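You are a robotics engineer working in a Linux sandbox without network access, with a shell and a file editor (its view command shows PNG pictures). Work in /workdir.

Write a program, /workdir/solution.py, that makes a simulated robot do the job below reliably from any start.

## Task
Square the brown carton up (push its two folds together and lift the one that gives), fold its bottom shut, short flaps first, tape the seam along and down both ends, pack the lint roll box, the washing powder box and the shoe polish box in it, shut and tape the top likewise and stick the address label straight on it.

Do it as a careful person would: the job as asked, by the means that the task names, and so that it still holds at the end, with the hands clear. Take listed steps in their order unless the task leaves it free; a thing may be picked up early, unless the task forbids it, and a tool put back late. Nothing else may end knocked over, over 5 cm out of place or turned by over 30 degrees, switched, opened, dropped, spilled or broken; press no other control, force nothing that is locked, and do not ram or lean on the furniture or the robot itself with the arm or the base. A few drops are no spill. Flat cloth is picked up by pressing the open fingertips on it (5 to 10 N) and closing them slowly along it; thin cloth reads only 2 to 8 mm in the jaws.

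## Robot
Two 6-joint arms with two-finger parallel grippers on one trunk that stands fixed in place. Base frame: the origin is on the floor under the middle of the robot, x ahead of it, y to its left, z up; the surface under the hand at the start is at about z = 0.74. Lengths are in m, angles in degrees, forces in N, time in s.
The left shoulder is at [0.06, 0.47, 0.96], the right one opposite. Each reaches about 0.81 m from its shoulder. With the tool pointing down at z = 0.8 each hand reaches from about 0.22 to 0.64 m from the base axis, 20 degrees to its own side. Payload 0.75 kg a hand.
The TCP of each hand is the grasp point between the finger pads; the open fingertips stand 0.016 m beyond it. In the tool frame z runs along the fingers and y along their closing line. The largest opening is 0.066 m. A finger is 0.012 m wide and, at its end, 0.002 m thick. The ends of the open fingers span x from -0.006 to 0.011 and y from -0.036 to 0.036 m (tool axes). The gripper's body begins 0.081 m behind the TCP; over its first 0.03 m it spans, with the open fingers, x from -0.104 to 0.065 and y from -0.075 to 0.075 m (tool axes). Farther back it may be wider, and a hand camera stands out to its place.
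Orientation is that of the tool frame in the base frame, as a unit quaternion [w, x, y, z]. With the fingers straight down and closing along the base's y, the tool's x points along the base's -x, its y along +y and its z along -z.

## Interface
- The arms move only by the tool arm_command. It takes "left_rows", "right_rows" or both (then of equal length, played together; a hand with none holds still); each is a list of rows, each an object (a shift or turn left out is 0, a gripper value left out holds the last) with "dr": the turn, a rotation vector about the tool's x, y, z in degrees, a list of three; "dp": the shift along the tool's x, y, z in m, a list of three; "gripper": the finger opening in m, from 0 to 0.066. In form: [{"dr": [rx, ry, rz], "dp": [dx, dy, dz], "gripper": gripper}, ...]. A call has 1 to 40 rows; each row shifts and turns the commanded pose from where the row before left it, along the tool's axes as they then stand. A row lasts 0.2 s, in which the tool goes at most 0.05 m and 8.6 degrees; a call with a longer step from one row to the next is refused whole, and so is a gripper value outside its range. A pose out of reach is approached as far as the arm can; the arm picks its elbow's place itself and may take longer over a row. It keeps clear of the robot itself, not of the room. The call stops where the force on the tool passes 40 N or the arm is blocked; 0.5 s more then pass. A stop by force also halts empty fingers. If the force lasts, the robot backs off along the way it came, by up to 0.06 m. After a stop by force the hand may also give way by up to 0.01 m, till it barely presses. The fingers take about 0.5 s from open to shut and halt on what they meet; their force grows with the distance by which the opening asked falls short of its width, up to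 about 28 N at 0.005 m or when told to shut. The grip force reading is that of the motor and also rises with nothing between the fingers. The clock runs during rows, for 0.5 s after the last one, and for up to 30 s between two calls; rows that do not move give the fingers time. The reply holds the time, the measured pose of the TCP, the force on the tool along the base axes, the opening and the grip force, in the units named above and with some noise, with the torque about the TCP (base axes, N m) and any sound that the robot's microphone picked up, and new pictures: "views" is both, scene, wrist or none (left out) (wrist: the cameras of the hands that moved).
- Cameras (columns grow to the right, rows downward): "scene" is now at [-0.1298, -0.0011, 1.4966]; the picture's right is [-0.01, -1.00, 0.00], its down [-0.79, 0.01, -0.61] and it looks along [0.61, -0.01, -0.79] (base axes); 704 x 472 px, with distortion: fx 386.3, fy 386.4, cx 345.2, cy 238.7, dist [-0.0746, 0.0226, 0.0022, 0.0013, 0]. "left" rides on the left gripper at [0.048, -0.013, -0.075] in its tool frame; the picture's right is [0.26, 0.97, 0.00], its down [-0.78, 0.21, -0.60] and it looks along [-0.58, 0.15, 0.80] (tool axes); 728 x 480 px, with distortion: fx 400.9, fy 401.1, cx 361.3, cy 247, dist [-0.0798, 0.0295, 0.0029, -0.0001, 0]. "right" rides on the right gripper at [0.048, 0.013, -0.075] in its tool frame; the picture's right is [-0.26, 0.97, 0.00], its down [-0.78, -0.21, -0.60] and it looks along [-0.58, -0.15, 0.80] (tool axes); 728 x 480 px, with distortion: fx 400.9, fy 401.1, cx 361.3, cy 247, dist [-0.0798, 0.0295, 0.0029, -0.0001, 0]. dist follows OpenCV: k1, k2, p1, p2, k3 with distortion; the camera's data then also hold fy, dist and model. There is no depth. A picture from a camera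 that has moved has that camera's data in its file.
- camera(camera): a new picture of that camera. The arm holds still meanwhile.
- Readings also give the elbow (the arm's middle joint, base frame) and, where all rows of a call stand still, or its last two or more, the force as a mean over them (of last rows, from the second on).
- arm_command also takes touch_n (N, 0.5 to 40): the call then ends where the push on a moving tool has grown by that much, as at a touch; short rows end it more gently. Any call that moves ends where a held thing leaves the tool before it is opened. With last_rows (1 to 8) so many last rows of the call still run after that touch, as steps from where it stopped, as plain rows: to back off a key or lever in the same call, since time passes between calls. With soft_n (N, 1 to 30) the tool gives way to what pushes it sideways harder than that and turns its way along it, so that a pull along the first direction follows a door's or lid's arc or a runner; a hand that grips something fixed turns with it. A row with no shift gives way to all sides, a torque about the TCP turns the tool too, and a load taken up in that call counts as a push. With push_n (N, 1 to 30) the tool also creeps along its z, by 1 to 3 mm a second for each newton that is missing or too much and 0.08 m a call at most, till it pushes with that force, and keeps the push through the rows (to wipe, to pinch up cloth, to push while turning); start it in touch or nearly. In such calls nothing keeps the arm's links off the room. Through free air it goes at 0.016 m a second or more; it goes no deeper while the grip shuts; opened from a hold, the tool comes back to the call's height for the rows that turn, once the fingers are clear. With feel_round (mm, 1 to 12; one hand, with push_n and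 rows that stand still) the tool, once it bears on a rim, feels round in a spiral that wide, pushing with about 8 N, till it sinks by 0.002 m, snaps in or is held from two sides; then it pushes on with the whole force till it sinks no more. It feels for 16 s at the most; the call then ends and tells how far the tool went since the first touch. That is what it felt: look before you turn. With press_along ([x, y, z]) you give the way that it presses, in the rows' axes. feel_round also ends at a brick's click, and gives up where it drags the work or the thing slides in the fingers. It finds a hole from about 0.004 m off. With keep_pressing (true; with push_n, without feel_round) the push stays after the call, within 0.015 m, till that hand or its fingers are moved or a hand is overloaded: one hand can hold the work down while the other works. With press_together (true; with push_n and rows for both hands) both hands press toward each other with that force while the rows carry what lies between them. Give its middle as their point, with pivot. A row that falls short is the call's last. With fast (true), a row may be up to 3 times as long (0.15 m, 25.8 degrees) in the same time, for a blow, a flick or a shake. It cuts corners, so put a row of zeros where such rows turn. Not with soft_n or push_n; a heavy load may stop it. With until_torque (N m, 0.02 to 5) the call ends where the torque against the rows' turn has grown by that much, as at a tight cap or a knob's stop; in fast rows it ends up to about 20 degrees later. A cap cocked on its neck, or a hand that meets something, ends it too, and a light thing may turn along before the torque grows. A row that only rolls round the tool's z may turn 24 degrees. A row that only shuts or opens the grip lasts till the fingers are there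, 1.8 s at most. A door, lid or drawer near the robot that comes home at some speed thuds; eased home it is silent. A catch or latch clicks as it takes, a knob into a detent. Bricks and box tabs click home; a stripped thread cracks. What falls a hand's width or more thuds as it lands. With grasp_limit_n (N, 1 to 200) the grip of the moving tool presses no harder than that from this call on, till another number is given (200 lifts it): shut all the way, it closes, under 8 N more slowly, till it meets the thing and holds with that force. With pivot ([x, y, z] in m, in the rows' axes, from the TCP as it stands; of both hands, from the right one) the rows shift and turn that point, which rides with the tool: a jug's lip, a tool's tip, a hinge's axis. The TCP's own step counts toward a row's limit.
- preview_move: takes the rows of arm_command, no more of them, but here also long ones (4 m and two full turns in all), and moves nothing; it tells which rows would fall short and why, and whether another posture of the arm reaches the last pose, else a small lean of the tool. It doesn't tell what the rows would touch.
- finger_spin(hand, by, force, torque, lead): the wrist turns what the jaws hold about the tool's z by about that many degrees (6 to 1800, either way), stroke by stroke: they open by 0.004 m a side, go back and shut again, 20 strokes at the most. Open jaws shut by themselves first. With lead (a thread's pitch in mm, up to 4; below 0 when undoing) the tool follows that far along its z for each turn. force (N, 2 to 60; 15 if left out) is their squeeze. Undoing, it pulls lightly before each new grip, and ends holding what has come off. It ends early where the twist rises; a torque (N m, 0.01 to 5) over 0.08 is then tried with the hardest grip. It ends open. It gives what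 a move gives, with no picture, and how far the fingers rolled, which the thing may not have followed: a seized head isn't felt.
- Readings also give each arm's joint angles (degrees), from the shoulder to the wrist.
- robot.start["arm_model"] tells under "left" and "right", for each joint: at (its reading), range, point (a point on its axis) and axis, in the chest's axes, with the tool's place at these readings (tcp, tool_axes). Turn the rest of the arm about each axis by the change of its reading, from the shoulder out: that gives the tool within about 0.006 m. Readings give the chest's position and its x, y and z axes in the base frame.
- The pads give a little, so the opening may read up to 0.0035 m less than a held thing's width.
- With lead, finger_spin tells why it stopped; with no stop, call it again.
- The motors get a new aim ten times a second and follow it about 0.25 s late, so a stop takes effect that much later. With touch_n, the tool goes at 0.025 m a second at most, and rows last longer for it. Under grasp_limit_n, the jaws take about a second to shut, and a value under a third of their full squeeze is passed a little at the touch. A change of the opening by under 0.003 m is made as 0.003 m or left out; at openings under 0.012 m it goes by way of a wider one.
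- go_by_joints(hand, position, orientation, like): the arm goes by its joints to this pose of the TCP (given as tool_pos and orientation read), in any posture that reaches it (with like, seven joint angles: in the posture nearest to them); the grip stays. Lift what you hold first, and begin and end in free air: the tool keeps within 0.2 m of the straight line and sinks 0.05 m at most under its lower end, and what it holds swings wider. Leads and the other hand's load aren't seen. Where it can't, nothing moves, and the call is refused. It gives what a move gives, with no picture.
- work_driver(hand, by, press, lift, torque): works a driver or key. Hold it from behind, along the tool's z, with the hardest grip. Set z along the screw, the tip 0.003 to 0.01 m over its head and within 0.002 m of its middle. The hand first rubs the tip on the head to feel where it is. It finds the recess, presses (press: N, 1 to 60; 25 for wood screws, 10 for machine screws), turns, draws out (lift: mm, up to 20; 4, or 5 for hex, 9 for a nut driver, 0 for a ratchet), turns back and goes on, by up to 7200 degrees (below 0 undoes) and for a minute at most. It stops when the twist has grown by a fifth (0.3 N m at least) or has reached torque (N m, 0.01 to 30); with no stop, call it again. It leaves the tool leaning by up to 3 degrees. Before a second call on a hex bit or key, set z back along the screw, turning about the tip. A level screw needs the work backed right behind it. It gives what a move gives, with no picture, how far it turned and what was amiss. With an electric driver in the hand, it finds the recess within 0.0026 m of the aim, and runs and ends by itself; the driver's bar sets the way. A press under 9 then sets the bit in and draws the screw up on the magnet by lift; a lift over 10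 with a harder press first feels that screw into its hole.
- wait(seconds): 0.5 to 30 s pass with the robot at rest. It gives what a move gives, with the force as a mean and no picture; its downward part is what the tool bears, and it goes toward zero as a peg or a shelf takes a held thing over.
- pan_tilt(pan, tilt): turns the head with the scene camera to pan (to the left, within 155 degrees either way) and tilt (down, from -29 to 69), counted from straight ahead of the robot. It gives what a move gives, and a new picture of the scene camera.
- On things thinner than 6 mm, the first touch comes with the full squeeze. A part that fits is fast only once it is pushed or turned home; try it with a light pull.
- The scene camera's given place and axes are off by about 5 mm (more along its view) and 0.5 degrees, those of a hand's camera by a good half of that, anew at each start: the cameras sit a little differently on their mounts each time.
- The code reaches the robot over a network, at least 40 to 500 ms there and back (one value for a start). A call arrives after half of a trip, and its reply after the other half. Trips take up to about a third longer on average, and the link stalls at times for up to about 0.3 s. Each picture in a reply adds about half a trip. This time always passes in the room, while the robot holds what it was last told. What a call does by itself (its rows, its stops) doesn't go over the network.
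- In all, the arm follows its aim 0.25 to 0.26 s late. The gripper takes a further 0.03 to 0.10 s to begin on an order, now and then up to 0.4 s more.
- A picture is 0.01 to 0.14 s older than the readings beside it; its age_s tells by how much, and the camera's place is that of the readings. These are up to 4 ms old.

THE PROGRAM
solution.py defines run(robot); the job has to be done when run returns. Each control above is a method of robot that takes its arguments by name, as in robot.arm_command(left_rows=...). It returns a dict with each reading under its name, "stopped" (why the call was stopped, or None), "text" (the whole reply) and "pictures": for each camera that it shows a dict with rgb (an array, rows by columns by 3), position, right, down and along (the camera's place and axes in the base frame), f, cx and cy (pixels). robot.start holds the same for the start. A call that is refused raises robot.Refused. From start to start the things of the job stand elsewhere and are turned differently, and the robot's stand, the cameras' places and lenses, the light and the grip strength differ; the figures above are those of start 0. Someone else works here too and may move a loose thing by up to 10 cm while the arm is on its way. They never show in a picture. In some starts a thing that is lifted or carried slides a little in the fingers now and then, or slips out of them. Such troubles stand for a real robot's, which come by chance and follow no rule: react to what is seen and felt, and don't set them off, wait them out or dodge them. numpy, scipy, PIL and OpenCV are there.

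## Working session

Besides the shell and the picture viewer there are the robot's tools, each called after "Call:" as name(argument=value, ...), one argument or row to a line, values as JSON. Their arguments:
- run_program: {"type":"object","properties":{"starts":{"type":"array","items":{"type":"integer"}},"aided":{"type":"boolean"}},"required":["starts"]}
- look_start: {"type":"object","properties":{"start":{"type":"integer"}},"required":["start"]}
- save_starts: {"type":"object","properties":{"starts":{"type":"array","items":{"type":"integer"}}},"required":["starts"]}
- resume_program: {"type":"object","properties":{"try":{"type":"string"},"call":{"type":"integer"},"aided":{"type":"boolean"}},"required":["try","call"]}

Start 0 reads:
time: 0.0
left_tool_pos: [0.3123, 0.1653, 1.0598]
left_orientation: [-0.005, 0.002, 1.0, 0.006]
left_force: [0.1, 0.7, 0.5]
left_moment: [0.04, -0.04, 0.01]
left_width: 0.0659
left_finger_force: 0.1
left_joint angles: [50.4, 7.7, 0.0, 80.4, 0.1, 92.9, 50.1]
left_elbow: [0.1231, 0.394, 1.249]
right_tool_pos: [0.3248, -0.1378, 1.0524]
right_orientation: [-0.004, -0.002, 1.0, -0.007]
right_force: [0.4, 1.1, 0.3]
right_moment: [0.01, -0.02, 0.01]
right_width: 0.0659
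right_finger_force: 0.2
right_joint angles: [51.5, 13.6, 0.0, 73.6, -0.1, 93.7, 51.2]
right_elbow: [0.1402, -0.3691, 1.2381]
chest position: [0.0001, 0.0001, 0.9599]
chest axes: [[1.0, -0.0002, 0.0], [0.0002, 1.0, 0.0], [0.0, 0.0, 1.0]]
head pan, tilt: [-0.8, 52.1]
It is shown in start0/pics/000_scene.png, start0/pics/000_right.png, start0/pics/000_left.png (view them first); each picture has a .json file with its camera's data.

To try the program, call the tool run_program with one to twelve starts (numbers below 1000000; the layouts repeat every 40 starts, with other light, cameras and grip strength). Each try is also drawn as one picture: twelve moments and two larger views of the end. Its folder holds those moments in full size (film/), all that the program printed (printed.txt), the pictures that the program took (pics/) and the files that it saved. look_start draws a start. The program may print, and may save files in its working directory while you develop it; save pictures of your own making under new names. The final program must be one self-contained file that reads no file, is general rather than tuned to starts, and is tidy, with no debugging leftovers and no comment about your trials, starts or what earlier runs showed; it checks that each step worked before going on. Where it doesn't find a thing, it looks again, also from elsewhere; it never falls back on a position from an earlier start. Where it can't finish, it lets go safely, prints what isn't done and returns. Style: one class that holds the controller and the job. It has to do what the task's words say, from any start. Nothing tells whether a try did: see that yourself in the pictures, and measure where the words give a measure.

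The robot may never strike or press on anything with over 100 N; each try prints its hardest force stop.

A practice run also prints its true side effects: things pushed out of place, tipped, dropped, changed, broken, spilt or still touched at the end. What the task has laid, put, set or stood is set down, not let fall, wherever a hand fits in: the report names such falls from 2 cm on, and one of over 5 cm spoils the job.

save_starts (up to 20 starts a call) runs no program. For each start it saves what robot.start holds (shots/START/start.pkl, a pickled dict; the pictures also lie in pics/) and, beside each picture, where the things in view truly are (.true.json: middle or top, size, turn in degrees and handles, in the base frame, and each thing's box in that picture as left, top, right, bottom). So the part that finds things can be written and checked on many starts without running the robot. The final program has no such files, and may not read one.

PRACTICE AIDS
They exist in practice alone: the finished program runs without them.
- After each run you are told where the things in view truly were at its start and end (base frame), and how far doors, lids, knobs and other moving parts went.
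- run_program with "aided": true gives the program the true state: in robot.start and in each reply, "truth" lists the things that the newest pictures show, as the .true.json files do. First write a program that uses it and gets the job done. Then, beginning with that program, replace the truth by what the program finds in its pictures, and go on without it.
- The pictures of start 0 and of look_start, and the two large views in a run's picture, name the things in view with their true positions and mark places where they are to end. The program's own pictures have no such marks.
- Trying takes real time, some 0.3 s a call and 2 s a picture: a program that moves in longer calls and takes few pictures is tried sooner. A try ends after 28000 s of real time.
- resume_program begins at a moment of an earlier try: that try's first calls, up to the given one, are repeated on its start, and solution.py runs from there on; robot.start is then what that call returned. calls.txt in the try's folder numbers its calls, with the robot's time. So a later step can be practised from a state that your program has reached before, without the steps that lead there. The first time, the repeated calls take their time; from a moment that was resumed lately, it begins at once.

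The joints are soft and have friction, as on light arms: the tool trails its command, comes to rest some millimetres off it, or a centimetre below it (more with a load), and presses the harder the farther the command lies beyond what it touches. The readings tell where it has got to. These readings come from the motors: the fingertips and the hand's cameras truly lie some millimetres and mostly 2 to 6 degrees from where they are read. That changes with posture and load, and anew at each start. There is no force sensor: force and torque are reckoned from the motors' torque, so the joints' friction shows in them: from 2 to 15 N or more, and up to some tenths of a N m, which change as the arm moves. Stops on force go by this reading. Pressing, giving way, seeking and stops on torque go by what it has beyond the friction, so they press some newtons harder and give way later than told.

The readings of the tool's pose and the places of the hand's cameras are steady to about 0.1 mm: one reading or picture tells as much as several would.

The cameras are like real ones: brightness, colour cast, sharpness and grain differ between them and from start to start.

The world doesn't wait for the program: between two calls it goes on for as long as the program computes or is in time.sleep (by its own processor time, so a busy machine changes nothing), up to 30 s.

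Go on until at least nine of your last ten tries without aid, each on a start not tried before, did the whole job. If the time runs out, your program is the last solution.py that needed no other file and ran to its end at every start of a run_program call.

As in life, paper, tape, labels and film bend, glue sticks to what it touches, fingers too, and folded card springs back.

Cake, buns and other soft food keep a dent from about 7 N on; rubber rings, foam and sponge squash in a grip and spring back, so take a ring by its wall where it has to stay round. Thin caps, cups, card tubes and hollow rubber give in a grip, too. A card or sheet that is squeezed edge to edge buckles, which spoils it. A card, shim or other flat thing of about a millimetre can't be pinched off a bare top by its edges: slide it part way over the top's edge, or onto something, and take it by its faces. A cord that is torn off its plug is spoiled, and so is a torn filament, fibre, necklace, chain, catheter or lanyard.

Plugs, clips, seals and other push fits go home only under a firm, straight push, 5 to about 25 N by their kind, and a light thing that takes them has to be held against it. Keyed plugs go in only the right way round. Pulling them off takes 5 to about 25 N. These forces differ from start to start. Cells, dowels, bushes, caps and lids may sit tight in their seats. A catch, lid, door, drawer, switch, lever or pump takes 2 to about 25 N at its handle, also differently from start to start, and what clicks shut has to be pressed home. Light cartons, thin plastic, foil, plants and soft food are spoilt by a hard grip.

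```bash
cd /workdir && ls -laR . | head -50 && cat start0/pics/*.json
```

```text
.:
total 16
drwxr-xr-x  4 agent agent 4096 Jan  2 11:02 .
drwxr-xr-x 22 root  root  4096 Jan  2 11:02 ..
drwxr-xr-x  2 agent agent 4096 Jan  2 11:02 pics
drwxr-xr-x  3 agent agent 4096 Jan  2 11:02 start0

./pics:
total 8
drwxr-xr-x 2 agent agent 4096 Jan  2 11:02 .
drwxr-xr-x 4 agent agent 4096 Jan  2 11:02 ..

./start0:
total 12
drwxr-xr-x 3 agent agent 4096 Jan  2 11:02 .
drwxr-xr-x 4 agent agent 4096 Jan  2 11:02 ..
drwxr-xr-x 2 agent agent 4096 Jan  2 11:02 pics

./start0/pics:
total 1460
drwxr-xr-x 2 agent agent   4096 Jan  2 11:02 .
drwxr-xr-x 3 agent agent   4096 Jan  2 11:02 ..
-rw-r--r-- 1 agent agent    275 Jan  1  1970 000_left.json
-rw-r--r-- 1 agent agent 452028 Jan  1  1970 000_left.png
-rw-r--r-- 1 agent agent    279 Jan  1  1970 000_right.json
-rw-r--r-- 1 agent agent 536820 Jan  1  1970 000_right.png
-rw-r--r-- 1 agent agent    278 Jan  1  1970 000_scene.json
-rw-r--r-- 1 agent agent 476172 Jan  1  1970 000_scene.png
{"position": [0.2649, 0.1529, 1.1355], "right": [-0.2522, 0.9675, 0.0131], "down": [0.7825, 0.196, 0.591], "along": [0.5693, 0.1593, -0.8066], "f": 400.9, "cx": 361.3, "cy": 247.0, "fy": 401.1, "dist": [-0.0798, 0.0295, 0.0029, -0.0001, 0], "model": "radial", "age_s": 0.032}{"position": [0.2772, -0.1236, 1.1274], "right": [0.2529, 0.9674, -0.0165], "down": [0.7807, -0.1939, 0.594], "along": [0.5714, -0.1631, -0.8043], "f": 400.9, "cx": 361.3, "cy": 247.0, "fy": 401.1, "dist": [-0.0798, 0.0295, 0.0029, -0.0001, 0], "model": "radial", "age_s": 0.053}{"position": [-0.1298, -0.0011, 1.4966], "right": [-0.0146, -0.9999, 0.0], "down": [-0.7885, 0.0115, -0.6149], "along": [0.6148, -0.009, -0.7886], "f": 386.3, "cx": 345.2, "cy": 238.7, "fy": 386.4, "dist": [-0.0746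, 0.0226, 0.0022, 0.0013, 0], "model": "radial", "age_s": 0.047}
```

View /workdir/start0/pics/000_scene.png

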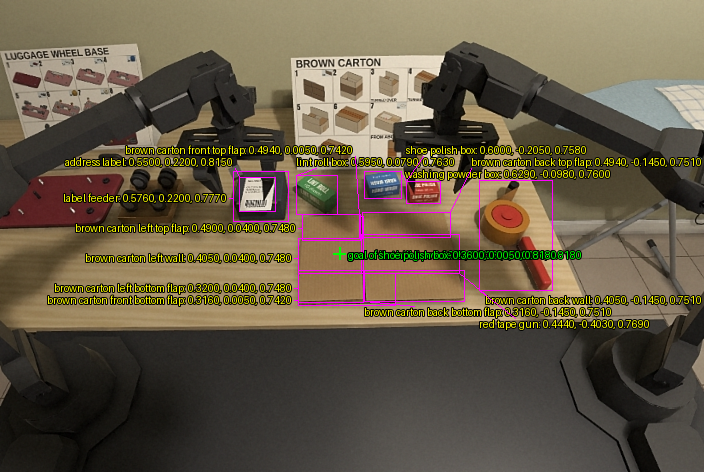

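View /workdir/start0/pics/000_right.png

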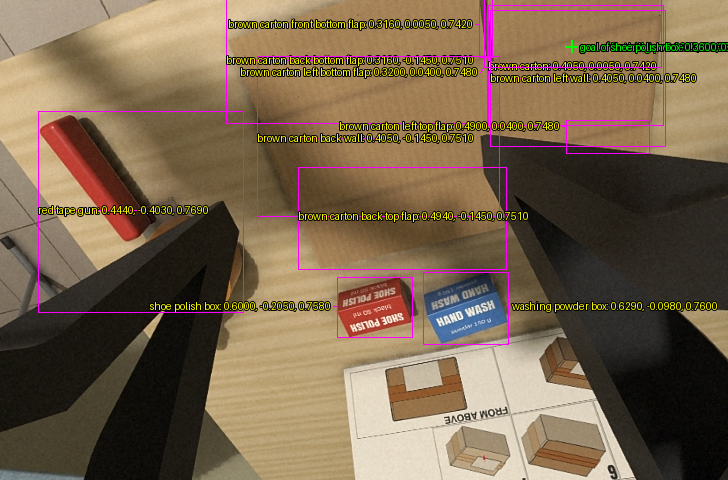

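View /workdir/start0/pics/000_left.png

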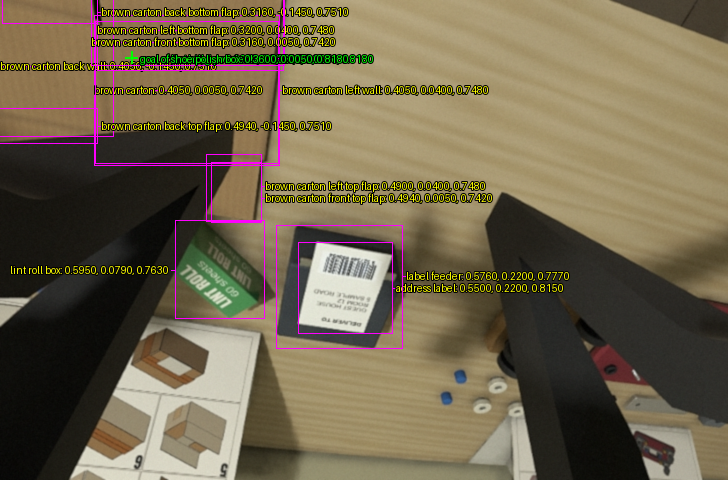

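Call:
save_starts(
  starts=[0,1,2,3,4,5,6,7,8,9,10,11,12,13,14,15,16,17,18,19],
)

```text
shots/0: start.pkl, pics/000_scene.true.json, pics/000_right.true.json, pics/000_left.true.json
shots/1: start.pkl, pics/000_scene.true.json, pics/000_right.true.json, pics/000_left.true.json
shots/2: start.pkl, pics/000_scene.true.json, pics/000_right.true.json, pics/000_left.true.json
shots/3: start.pkl, pics/000_scene.true.json, pics/000_right.true.json, pics/000_left.true.json
shots/4: start.pkl, pics/000_scene.true.json, pics/000_right.true.json, pics/000_left.true.json
shots/5: start.pkl, pics/000_scene.true.json, pics/000_right.true.json, pics/000_left.true.json
shots/6: start.pkl, pics/000_scene.true.json, pics/000_right.true.json, pics/000_left.true.json
shots/7: start.pkl, pics/000_scene.true.json, pics/000_right.true.json, pics/000_left.true.json
shots/8: start.pkl, pics/000_scene.true.json, pics/000_right.true.json, pics/000_left.true.json
shots/9: start.pkl, pics/000_scene.true.json, pics/000_right.true.json, pics/000_left.true.json
shots/10: start.pkl, pics/000_scene.true.json, pics/000_right.true.json, pics/000_left.true.json
shots/11: start.pkl, pics/000_scene.true.json, pics/000_right.true.json, pics/000_left.true.json
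shots/12: start.pkl, pics/000_scene.true.json, pics/000_right.true.json, pics/000_left.true.json
shots/13: start.pkl, pics/000_scene.true.json, pics/000_right.true.json, pics/000_left.true.json
shots/14: start.pkl, pics/000_scene.true.json, pics/000_right.true.json, pics/000_left.true.json
shots/15: start.pkl, pics/000_scene.true.json, pics/000_right.true.json, pics/000_left.true.json
shots/16: start.pkl, pics/000_scene.true.json, pics/000_right.true.json, pics/000_left.true.json
shots/17: start.pkl, pics/000_scene.true.json, pics/000_right.true.json, pics/000_left.true.json
shots/18: start.pkl, pics/000_scene.true.json, pics/000_right.true.json, pics/000_left.true.json
shots/19: start.pkl, pics/000_scene.true.json, pics/000_right.true.json, pics/000_left.true.json
```

```bash
cd /workdir && nproc && free -g && python3 -c "import sys,cv2,scipy,numpy;print(sys.version,cv2.__version__,scipy.__version__,numpy.__version__)"; pip list 2>/dev/null | head -50
```

```text
2
               total        used        free      shared  buff/cache   available
Mem:               3           0           3           0           0           3
Swap:              0           0           0
3.13.15 (main, Aug  5 2026, 12:25:43) [GCC 15.3.0] 4.12.0 1.16.1 2.3.5
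```

Call:
save_starts(
  starts=[20,21,22,23,24,25,26,27,28,29,30,31,32,33,34,35,36,37,38,39],
)

```text
shots/20: start.pkl, pics/000_scene.true.json, pics/000_right.true.json, pics/000_left.true.json
shots/21: start.pkl, pics/000_scene.true.json, pics/000_right.true.json, pics/000_left.true.json
shots/22: start.pkl, pics/000_scene.true.json, pics/000_right.true.json, pics/000_left.true.json
shots/23: start.pkl, pics/000_scene.true.json, pics/000_right.true.json, pics/000_left.true.json
shots/24: start.pkl, pics/000_scene.true.json, pics/000_right.true.json, pics/000_left.true.json
shots/25: start.pkl, pics/000_scene.true.json, pics/000_right.true.json, pics/000_left.true.json
shots/26: start.pkl, pics/000_scene.true.json, pics/000_right.true.json, pics/000_left.true.json
shots/27: start.pkl, pics/000_scene.true.json, pics/000_right.true.json, pics/000_left.true.json
shots/28: start.pkl, pics/000_scene.true.json, pics/000_right.true.json, pics/000_left.true.json
shots/29: start.pkl, pics/000_scene.true.json, pics/000_right.true.json, pics/000_left.true.json
shots/30: start.pkl, pics/000_scene.true.json, pics/000_right.true.json, pics/000_left.true.json
shots/31: start.pkl, pics/000_scene.true.json, pics/000_right.true.json, pics/000_left.true.json
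shots/32: start.pkl, pics/000_scene.true.json, pics/000_right.true.json, pics/000_left.true.json
shots/33: start.pkl, pics/000_scene.true.json, pics/000_right.true.json, pics/000_left.true.json
shots/34: start.pkl, pics/000_scene.true.json, pics/000_right.true.json, pics/000_left.true.json
shots/35: start.pkl, pics/000_scene.true.json, pics/000_right.true.json, pics/000_left.true.json
shots/36: start.pkl, pics/000_scene.true.json, pics/000_right.true.json, pics/000_left.true.json
shots/37: start.pkl, pics/000_scene.true.json, pics/000_right.true.json, pics/000_left.true.json
shots/38: start.pkl, pics/000_scene.true.json, pics/000_right.true.json, pics/000_left.true.json
shots/39: start.pkl, pics/000_scene.true.json, pics/000_right.true.json, pics/000_left.true.json
```

```bash
cd /workdir && ls -R shots/0; cat shots/0/pics/000_scene.true.json; python3 -c "
import pickle
d=pickle.load(open('shots/0/start.pkl','rb'))
for k,v in d.items():
    if k!='pictures': print(k,':',v)
for k,v in d['pictures'].items():
    print(k,{a:(b if a!='rgb' else b.shape) for a,b in v.items()})
"
```

```text
shots/0:
pics
start.pkl

shots/0/pics:
000_left.json
000_left.png
000_left.true.json
000_right.json
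000_right.png
000_right.true.json
000_scene.json
000_scene.png
000_scene.true.json
{"time_s": 0.0, "things": [{"name": "brown carton", "centre": [0.405, 0.005, 0.742], "size": [0.22, 0.101, 0.004], "yaw": -90.0, "tilt": 0, "foot_top_z": [0.74, 0.743]}, {"name": "lint roll box", "centre": [0.595, 0.079, 0.763], "size": [0.047, 0.105, 0.047], "yaw": 138.0, "tilt": 0, "foot_top_z": [0.74, 0.787], "box": [296, 175, 337, 214]}, {"name": "brown carton inside", "top": [0.36, 0.005, 0.818], "size": [0.208, 0.138], "yaw": -90.0}, {"name": "washing powder box", "centre": [0.629, -0.098, 0.76], "size": [0.052, 0.085, 0.04], "yaw": 10.0, "tilt": 0, "foot_top_z": [0.74, 0.78], "box": [364, 171, 401, 198]}, {"name": "shoe polish box", "centre": [0.6, -0.205, 0.758], "size": [0.045, 0.08, 0.036], "yaw": -177.0, "tilt": 0, "foot_top_z": [0.74, 0.776], "box": [406, 181, 440, 203]}, {"name": "address label", "centre": [0.55, 0.22, 0.815], "size": [0.076, 0.114, 0.0], "yaw": -90.0, "tilt": 0, "foot_top_z": [0.814, 0.816], "box": [239, 177, 275, 211]}, {"name": "brown carton back bottom flap", "centre": [0.316, -0.145, 0.751], "handles": [[0.286, -0.181, 0.751]], "moves": "turns", "axis": [0.0, -1.0, 0.0], "pivot": [0.354, -0.145, 0.751], "now": 0.0, "shut_open": [90.0, 0.0], "box": [364, 270, 464, 301]}, {"name": "brown carton back wall", "centre": [0.405, -0.145, 0.751], "moves": "turns", "axis": [-1.0, 0.0, 0.0], "pivot": [0.405, -0.255, 0.749], "now": 178.0, "shut_open": [90.0, 0.0], "box": [361, 234, 459, 273]}, {"name": "brown carton left bottom flap", "centre": [0.32, 0.04, 0.748], "handles": [[0.29, 0.016, 0.749]], "moves": "turns", "axis": [0.0, -1.0, 0.03], "pivot": [0.358, 0.04, 0.748], "now": 0.0, "shut_open": [90.0, 0.0], "box": [298, 270, 363, 302]}, {"name": "brown carton front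 bottom flap", "centre": [0.316, 0.005, 0.742], "handles": [[0.286, 0.041, 0.742]], "moves": "turns", "axis": [0.0, 1.0, 0.0], "pivot": [0.354, 0.005, 0.742], "now": 0.0, "shut_open": [90.0, 0.0], "box": [298, 273, 395, 305]}, {"name": "brown carton back top flap", "centre": [0.494, -0.145, 0.751], "handles": [[0.524, -0.145, 0.751]], "moves": "turns", "axis": [0.0, 1.0, 0.0], "pivot": [0.456, -0.145, 0.751], "now": 0.0, "shut_open": [90.0, 0.0], "box": [362, 212, 450, 237]}, {"name": "brown carton left wall", "centre": [0.405, 0.04, 0.748], "moves": "turns", "axis": [-1.0, 0.0, 0.0], "pivot": [0.405, -0.035, 0.749], "now": 2.0, "shut_open": [90.0, 0.0], "box": [298, 238, 363, 273]}, {"name": "brown carton left top flap", "centre": [0.49, 0.04, 0.748], "handles": [[0.52, 0.04, 0.748]], "moves": "turns", "axis": [0.0, 1.0, -0.03], "pivot": [0.452, 0.04, 0.748], "now": 0.0, "shut_open": [90.0, 0.0], "box": [302, 214, 360, 240]}, {"name": "brown carton front top flap", "centre": [0.494, 0.005, 0.742], "handles": [[0.524, 0.005, 0.742]], "moves": "turns", "axis": [0.0, -1.0, 0.0], "pivot": [0.456, 0.005, 0.742], "now": 0.0, "shut_open": [90.0, 0.0], "box": [359, 216, 363, 238]}, {"name": "label feeder", "centre": [0.576, 0.22, 0.777], "size": [0.12, 0.118, 0.075], "yaw": -90.0, "tilt": 0, "foot_top_z": [0.74, 0.815], "box": [233, 171, 288, 221]}, {"name": "red tape gun", "centre": [0.444, -0.403, 0.769], "size": [0.307, 0.125, 0.058], "yaw": 5.0, "tilt": 0, "foot_top_z": [0.74, 0.798], "handles": [[0.352, -0.428, 0.769]], "box": [479, 180, 552, 290]}]}stopped : None
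text : time: 0.0
left_tool_pos: [0.3123, 0.1653, 1.0598]
left_orientation: [-0.005, 0.002, 1.0, 0.006]
left_force: [0.1, 0.7, 0.5]
left_moment: [0.04, -0.04, 0.01]
left_width: 0.0659
left_finger_force: 0.1
left_joint angles: [50.4, 7.7, 0.0, 80.4, 0.1, 92.9, 50.1]
left_elbow: [0.1231, 0.394, 1.249]
right_tool_pos: [0.3248, -0.1378, 1.0524]
right_orientation: [-0.004, -0.002, 1.0, -0.007]
right_force: [0.4, 1.1, 0.3]
right_moment: [0.01, -0.02, 0.01]
right_width: 0.0659
right_finger_force: 0.2
right_joint angles: [51.5, 13.6, 0.0, 73.6, -0.1, 93.7, 51.2]
right_elbow: [0.1402, -0.3691, 1.2381]
chest position: [0.0001, 0.0001, 0.9599]
chest axes: [[1.0, -0.0002, 0.0], [0.0002, 1.0, 0.0], [0.0, 0.0, 1.0]]
head pan, tilt: [-0.8, 52.1]
time : 0.0
left_tool_pos : [0.3123, 0.1653, 1.0598]
left_orientation : [-0.005, 0.002, 1.0, 0.006]
left_force : [0.1, 0.7, 0.5]
left_moment : [0.04, -0.04, 0.01]
left_width : 0.0659
left_finger_force : 0.1
left_joint angles : [50.4, 7.7, 0.0, 80.4, 0.1, 92.9, 50.1]
left_elbow : [0.1231, 0.394, 1.249]
right_tool_pos : [0.3248, -0.1378, 1.0524]
right_orientation : [-0.004, -0.002, 1.0, -0.007]
right_force : [0.4, 1.1, 0.3]
right_moment : [0.01, -0.02, 0.01]
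right_width : 0.0659
right_finger_force : 0.2
right_joint angles : [51.5, 13.6, 0.0, 73.6, -0.1, 93.7, 51.2]
right_elbow : [0.1402, -0.3691, 1.2381]
chest position : [0.0001, 0.0001, 0.9599]
chest axes : [[1.0, -0.0002, 0.0], [0.0002, 1.0, 0.0], [0.0, 0.0, 1.0]]
head pan, tilt : [-0.8, 52.1]
arm_model : {'left': {'at': [50.37, 7.67, 0.0, 80.38, 0.07, 92.91, 50.12], 'range': [[-175.0, 175.0], [-104.0, 70.0], [0.0, 0.0], [2.0, 178.0], [-175.0, 175.0], [-105.0, 126.0], [-175.0, 175.0]], 'point': [[0.06, 0.47, -0.048], [0.06, 0.47, 0.0], [0.06, 0.47, 0.0], [0.1232, 0.3937, 0.2894], [0.2507, 0.2398, 0.2962], [0.3144, 0.1628, 0.2996], [0.3132, 0.1641, 0.1948]], 'axis': [[0.0, 0.0, -1.0], [0.7702, 0.6379, 0.0], [0.0, 0.0, 0.0], [0.7702, 0.6379, 0.0], [-0.6375, 0.7697, -0.034], [0.7702, 0.6378, -0.0012], [0.0116, -0.0122, 0.9999]], 'slides': [False, False, False, False, False, False, False], 'tcp': [0.3122, 0.1652, 0.0999], 'tool_axes': [[-0.9999, 0.0035, 0.0109], [0.0036, 0.9999, 0.0122], [-0.0108, 0.0122, -0.9999]]}, 'right': {'at': [51.49, 13.63, 0.0, 73.58, -0.09, 93.73, 51.25], 'range': [[-175.0, 175.0], [-104.0, 70.0], [0.0, 0.0], [2.0, 178.0], [-175.0, 175.0], [-105.0, 126.0], [-175.0, 175.0]], 'point': [[0.06, -0.47, -0.0481], [0.06, -0.47, 0.0], [0.06, -0.47, 0.0], [0.14, -0.3694, 0.2775], [0.2644, -0.2131, 0.2873], [0.3266, -0.1349, 0.2922], [0.3257, -0.1364, 0.1874]], 'axis': [[0.0, 0.0, 1.0], [-0.7825, 0.6227, 0.0], [0.0, 0.0, 0.0], [-0.7825, 0.6227, 0.0], [0.6219, 0.7816, 0.0488], [-0.7824, 0.6227, -0.0015], [-0.0089, -0.0137, -0.9999]], 'slides': [False, False, False, False, False, False, False], 'tcp': [0.3249, -0.1377, 0.0925], 'tool_axes': [[-1.0, -0.0033, 0.0082], [-0.0034, 0.9999, -0.0136], [-0.0081, -0.0137, -0.9999]]}}
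scene {'position': array([-1.2980e-01, -1.1000e-03,  1.4966e+00]), 'right': array([-0.0146, -0.9999,  0.    ]), 'down': array([-0.7885,  0.0115, -0.6149]), 'along': array([ 0.6148, -0.009 , -0.7886]), 'f': 386.3, 'cx': 345.2, 'cy': 238.7, 'fy': 386.4, 'dist': array([-0.0746,  0.0226,  0.0022,  0.0013,  0.    ]), 'model': 'radial', 'age_s': 0.047, 'rgb': (472, 704, 3)}
right {'position': array([ 0.2772, -0.1236,  1.1274]), 'right': array([ 0.2529,  0.9674, -0.0165]), 'down': array([ 0.7807, -0.1939,  0.594 ]), 'along': array([ 0.5714, -0.1631, -0.8043]), 'f': 400.9, 'cx': 361.3, 'cy': 247.0, 'fy': 401.1, 'dist': array([-0.0798,  0.0295,  0.0029, -0.0001,  0.    ]), 'model': 'radial', 'age_s': 0.053, 'rgb': (480, 728, 3)}
left {'position': array([0.2649, 0.1529, 1.1355]), 'right': array([-0.2522,  0.9675,  0.0131]), 'down': array([0.7825, 0.196 , 0.591 ]), 'along': array([ 0.5693,  0.1593, -0.8066]), 'f': 400.9, 'cx': 361.3, 'cy': 247.0, 'fy': 401.1, 'dist': array([-0.0798,  0.0295,  0.0029, -0.0001,  0.    ]), 'model': 'radial', 'age_s': 0.032, 'rgb': (480, 728, 3)}
```

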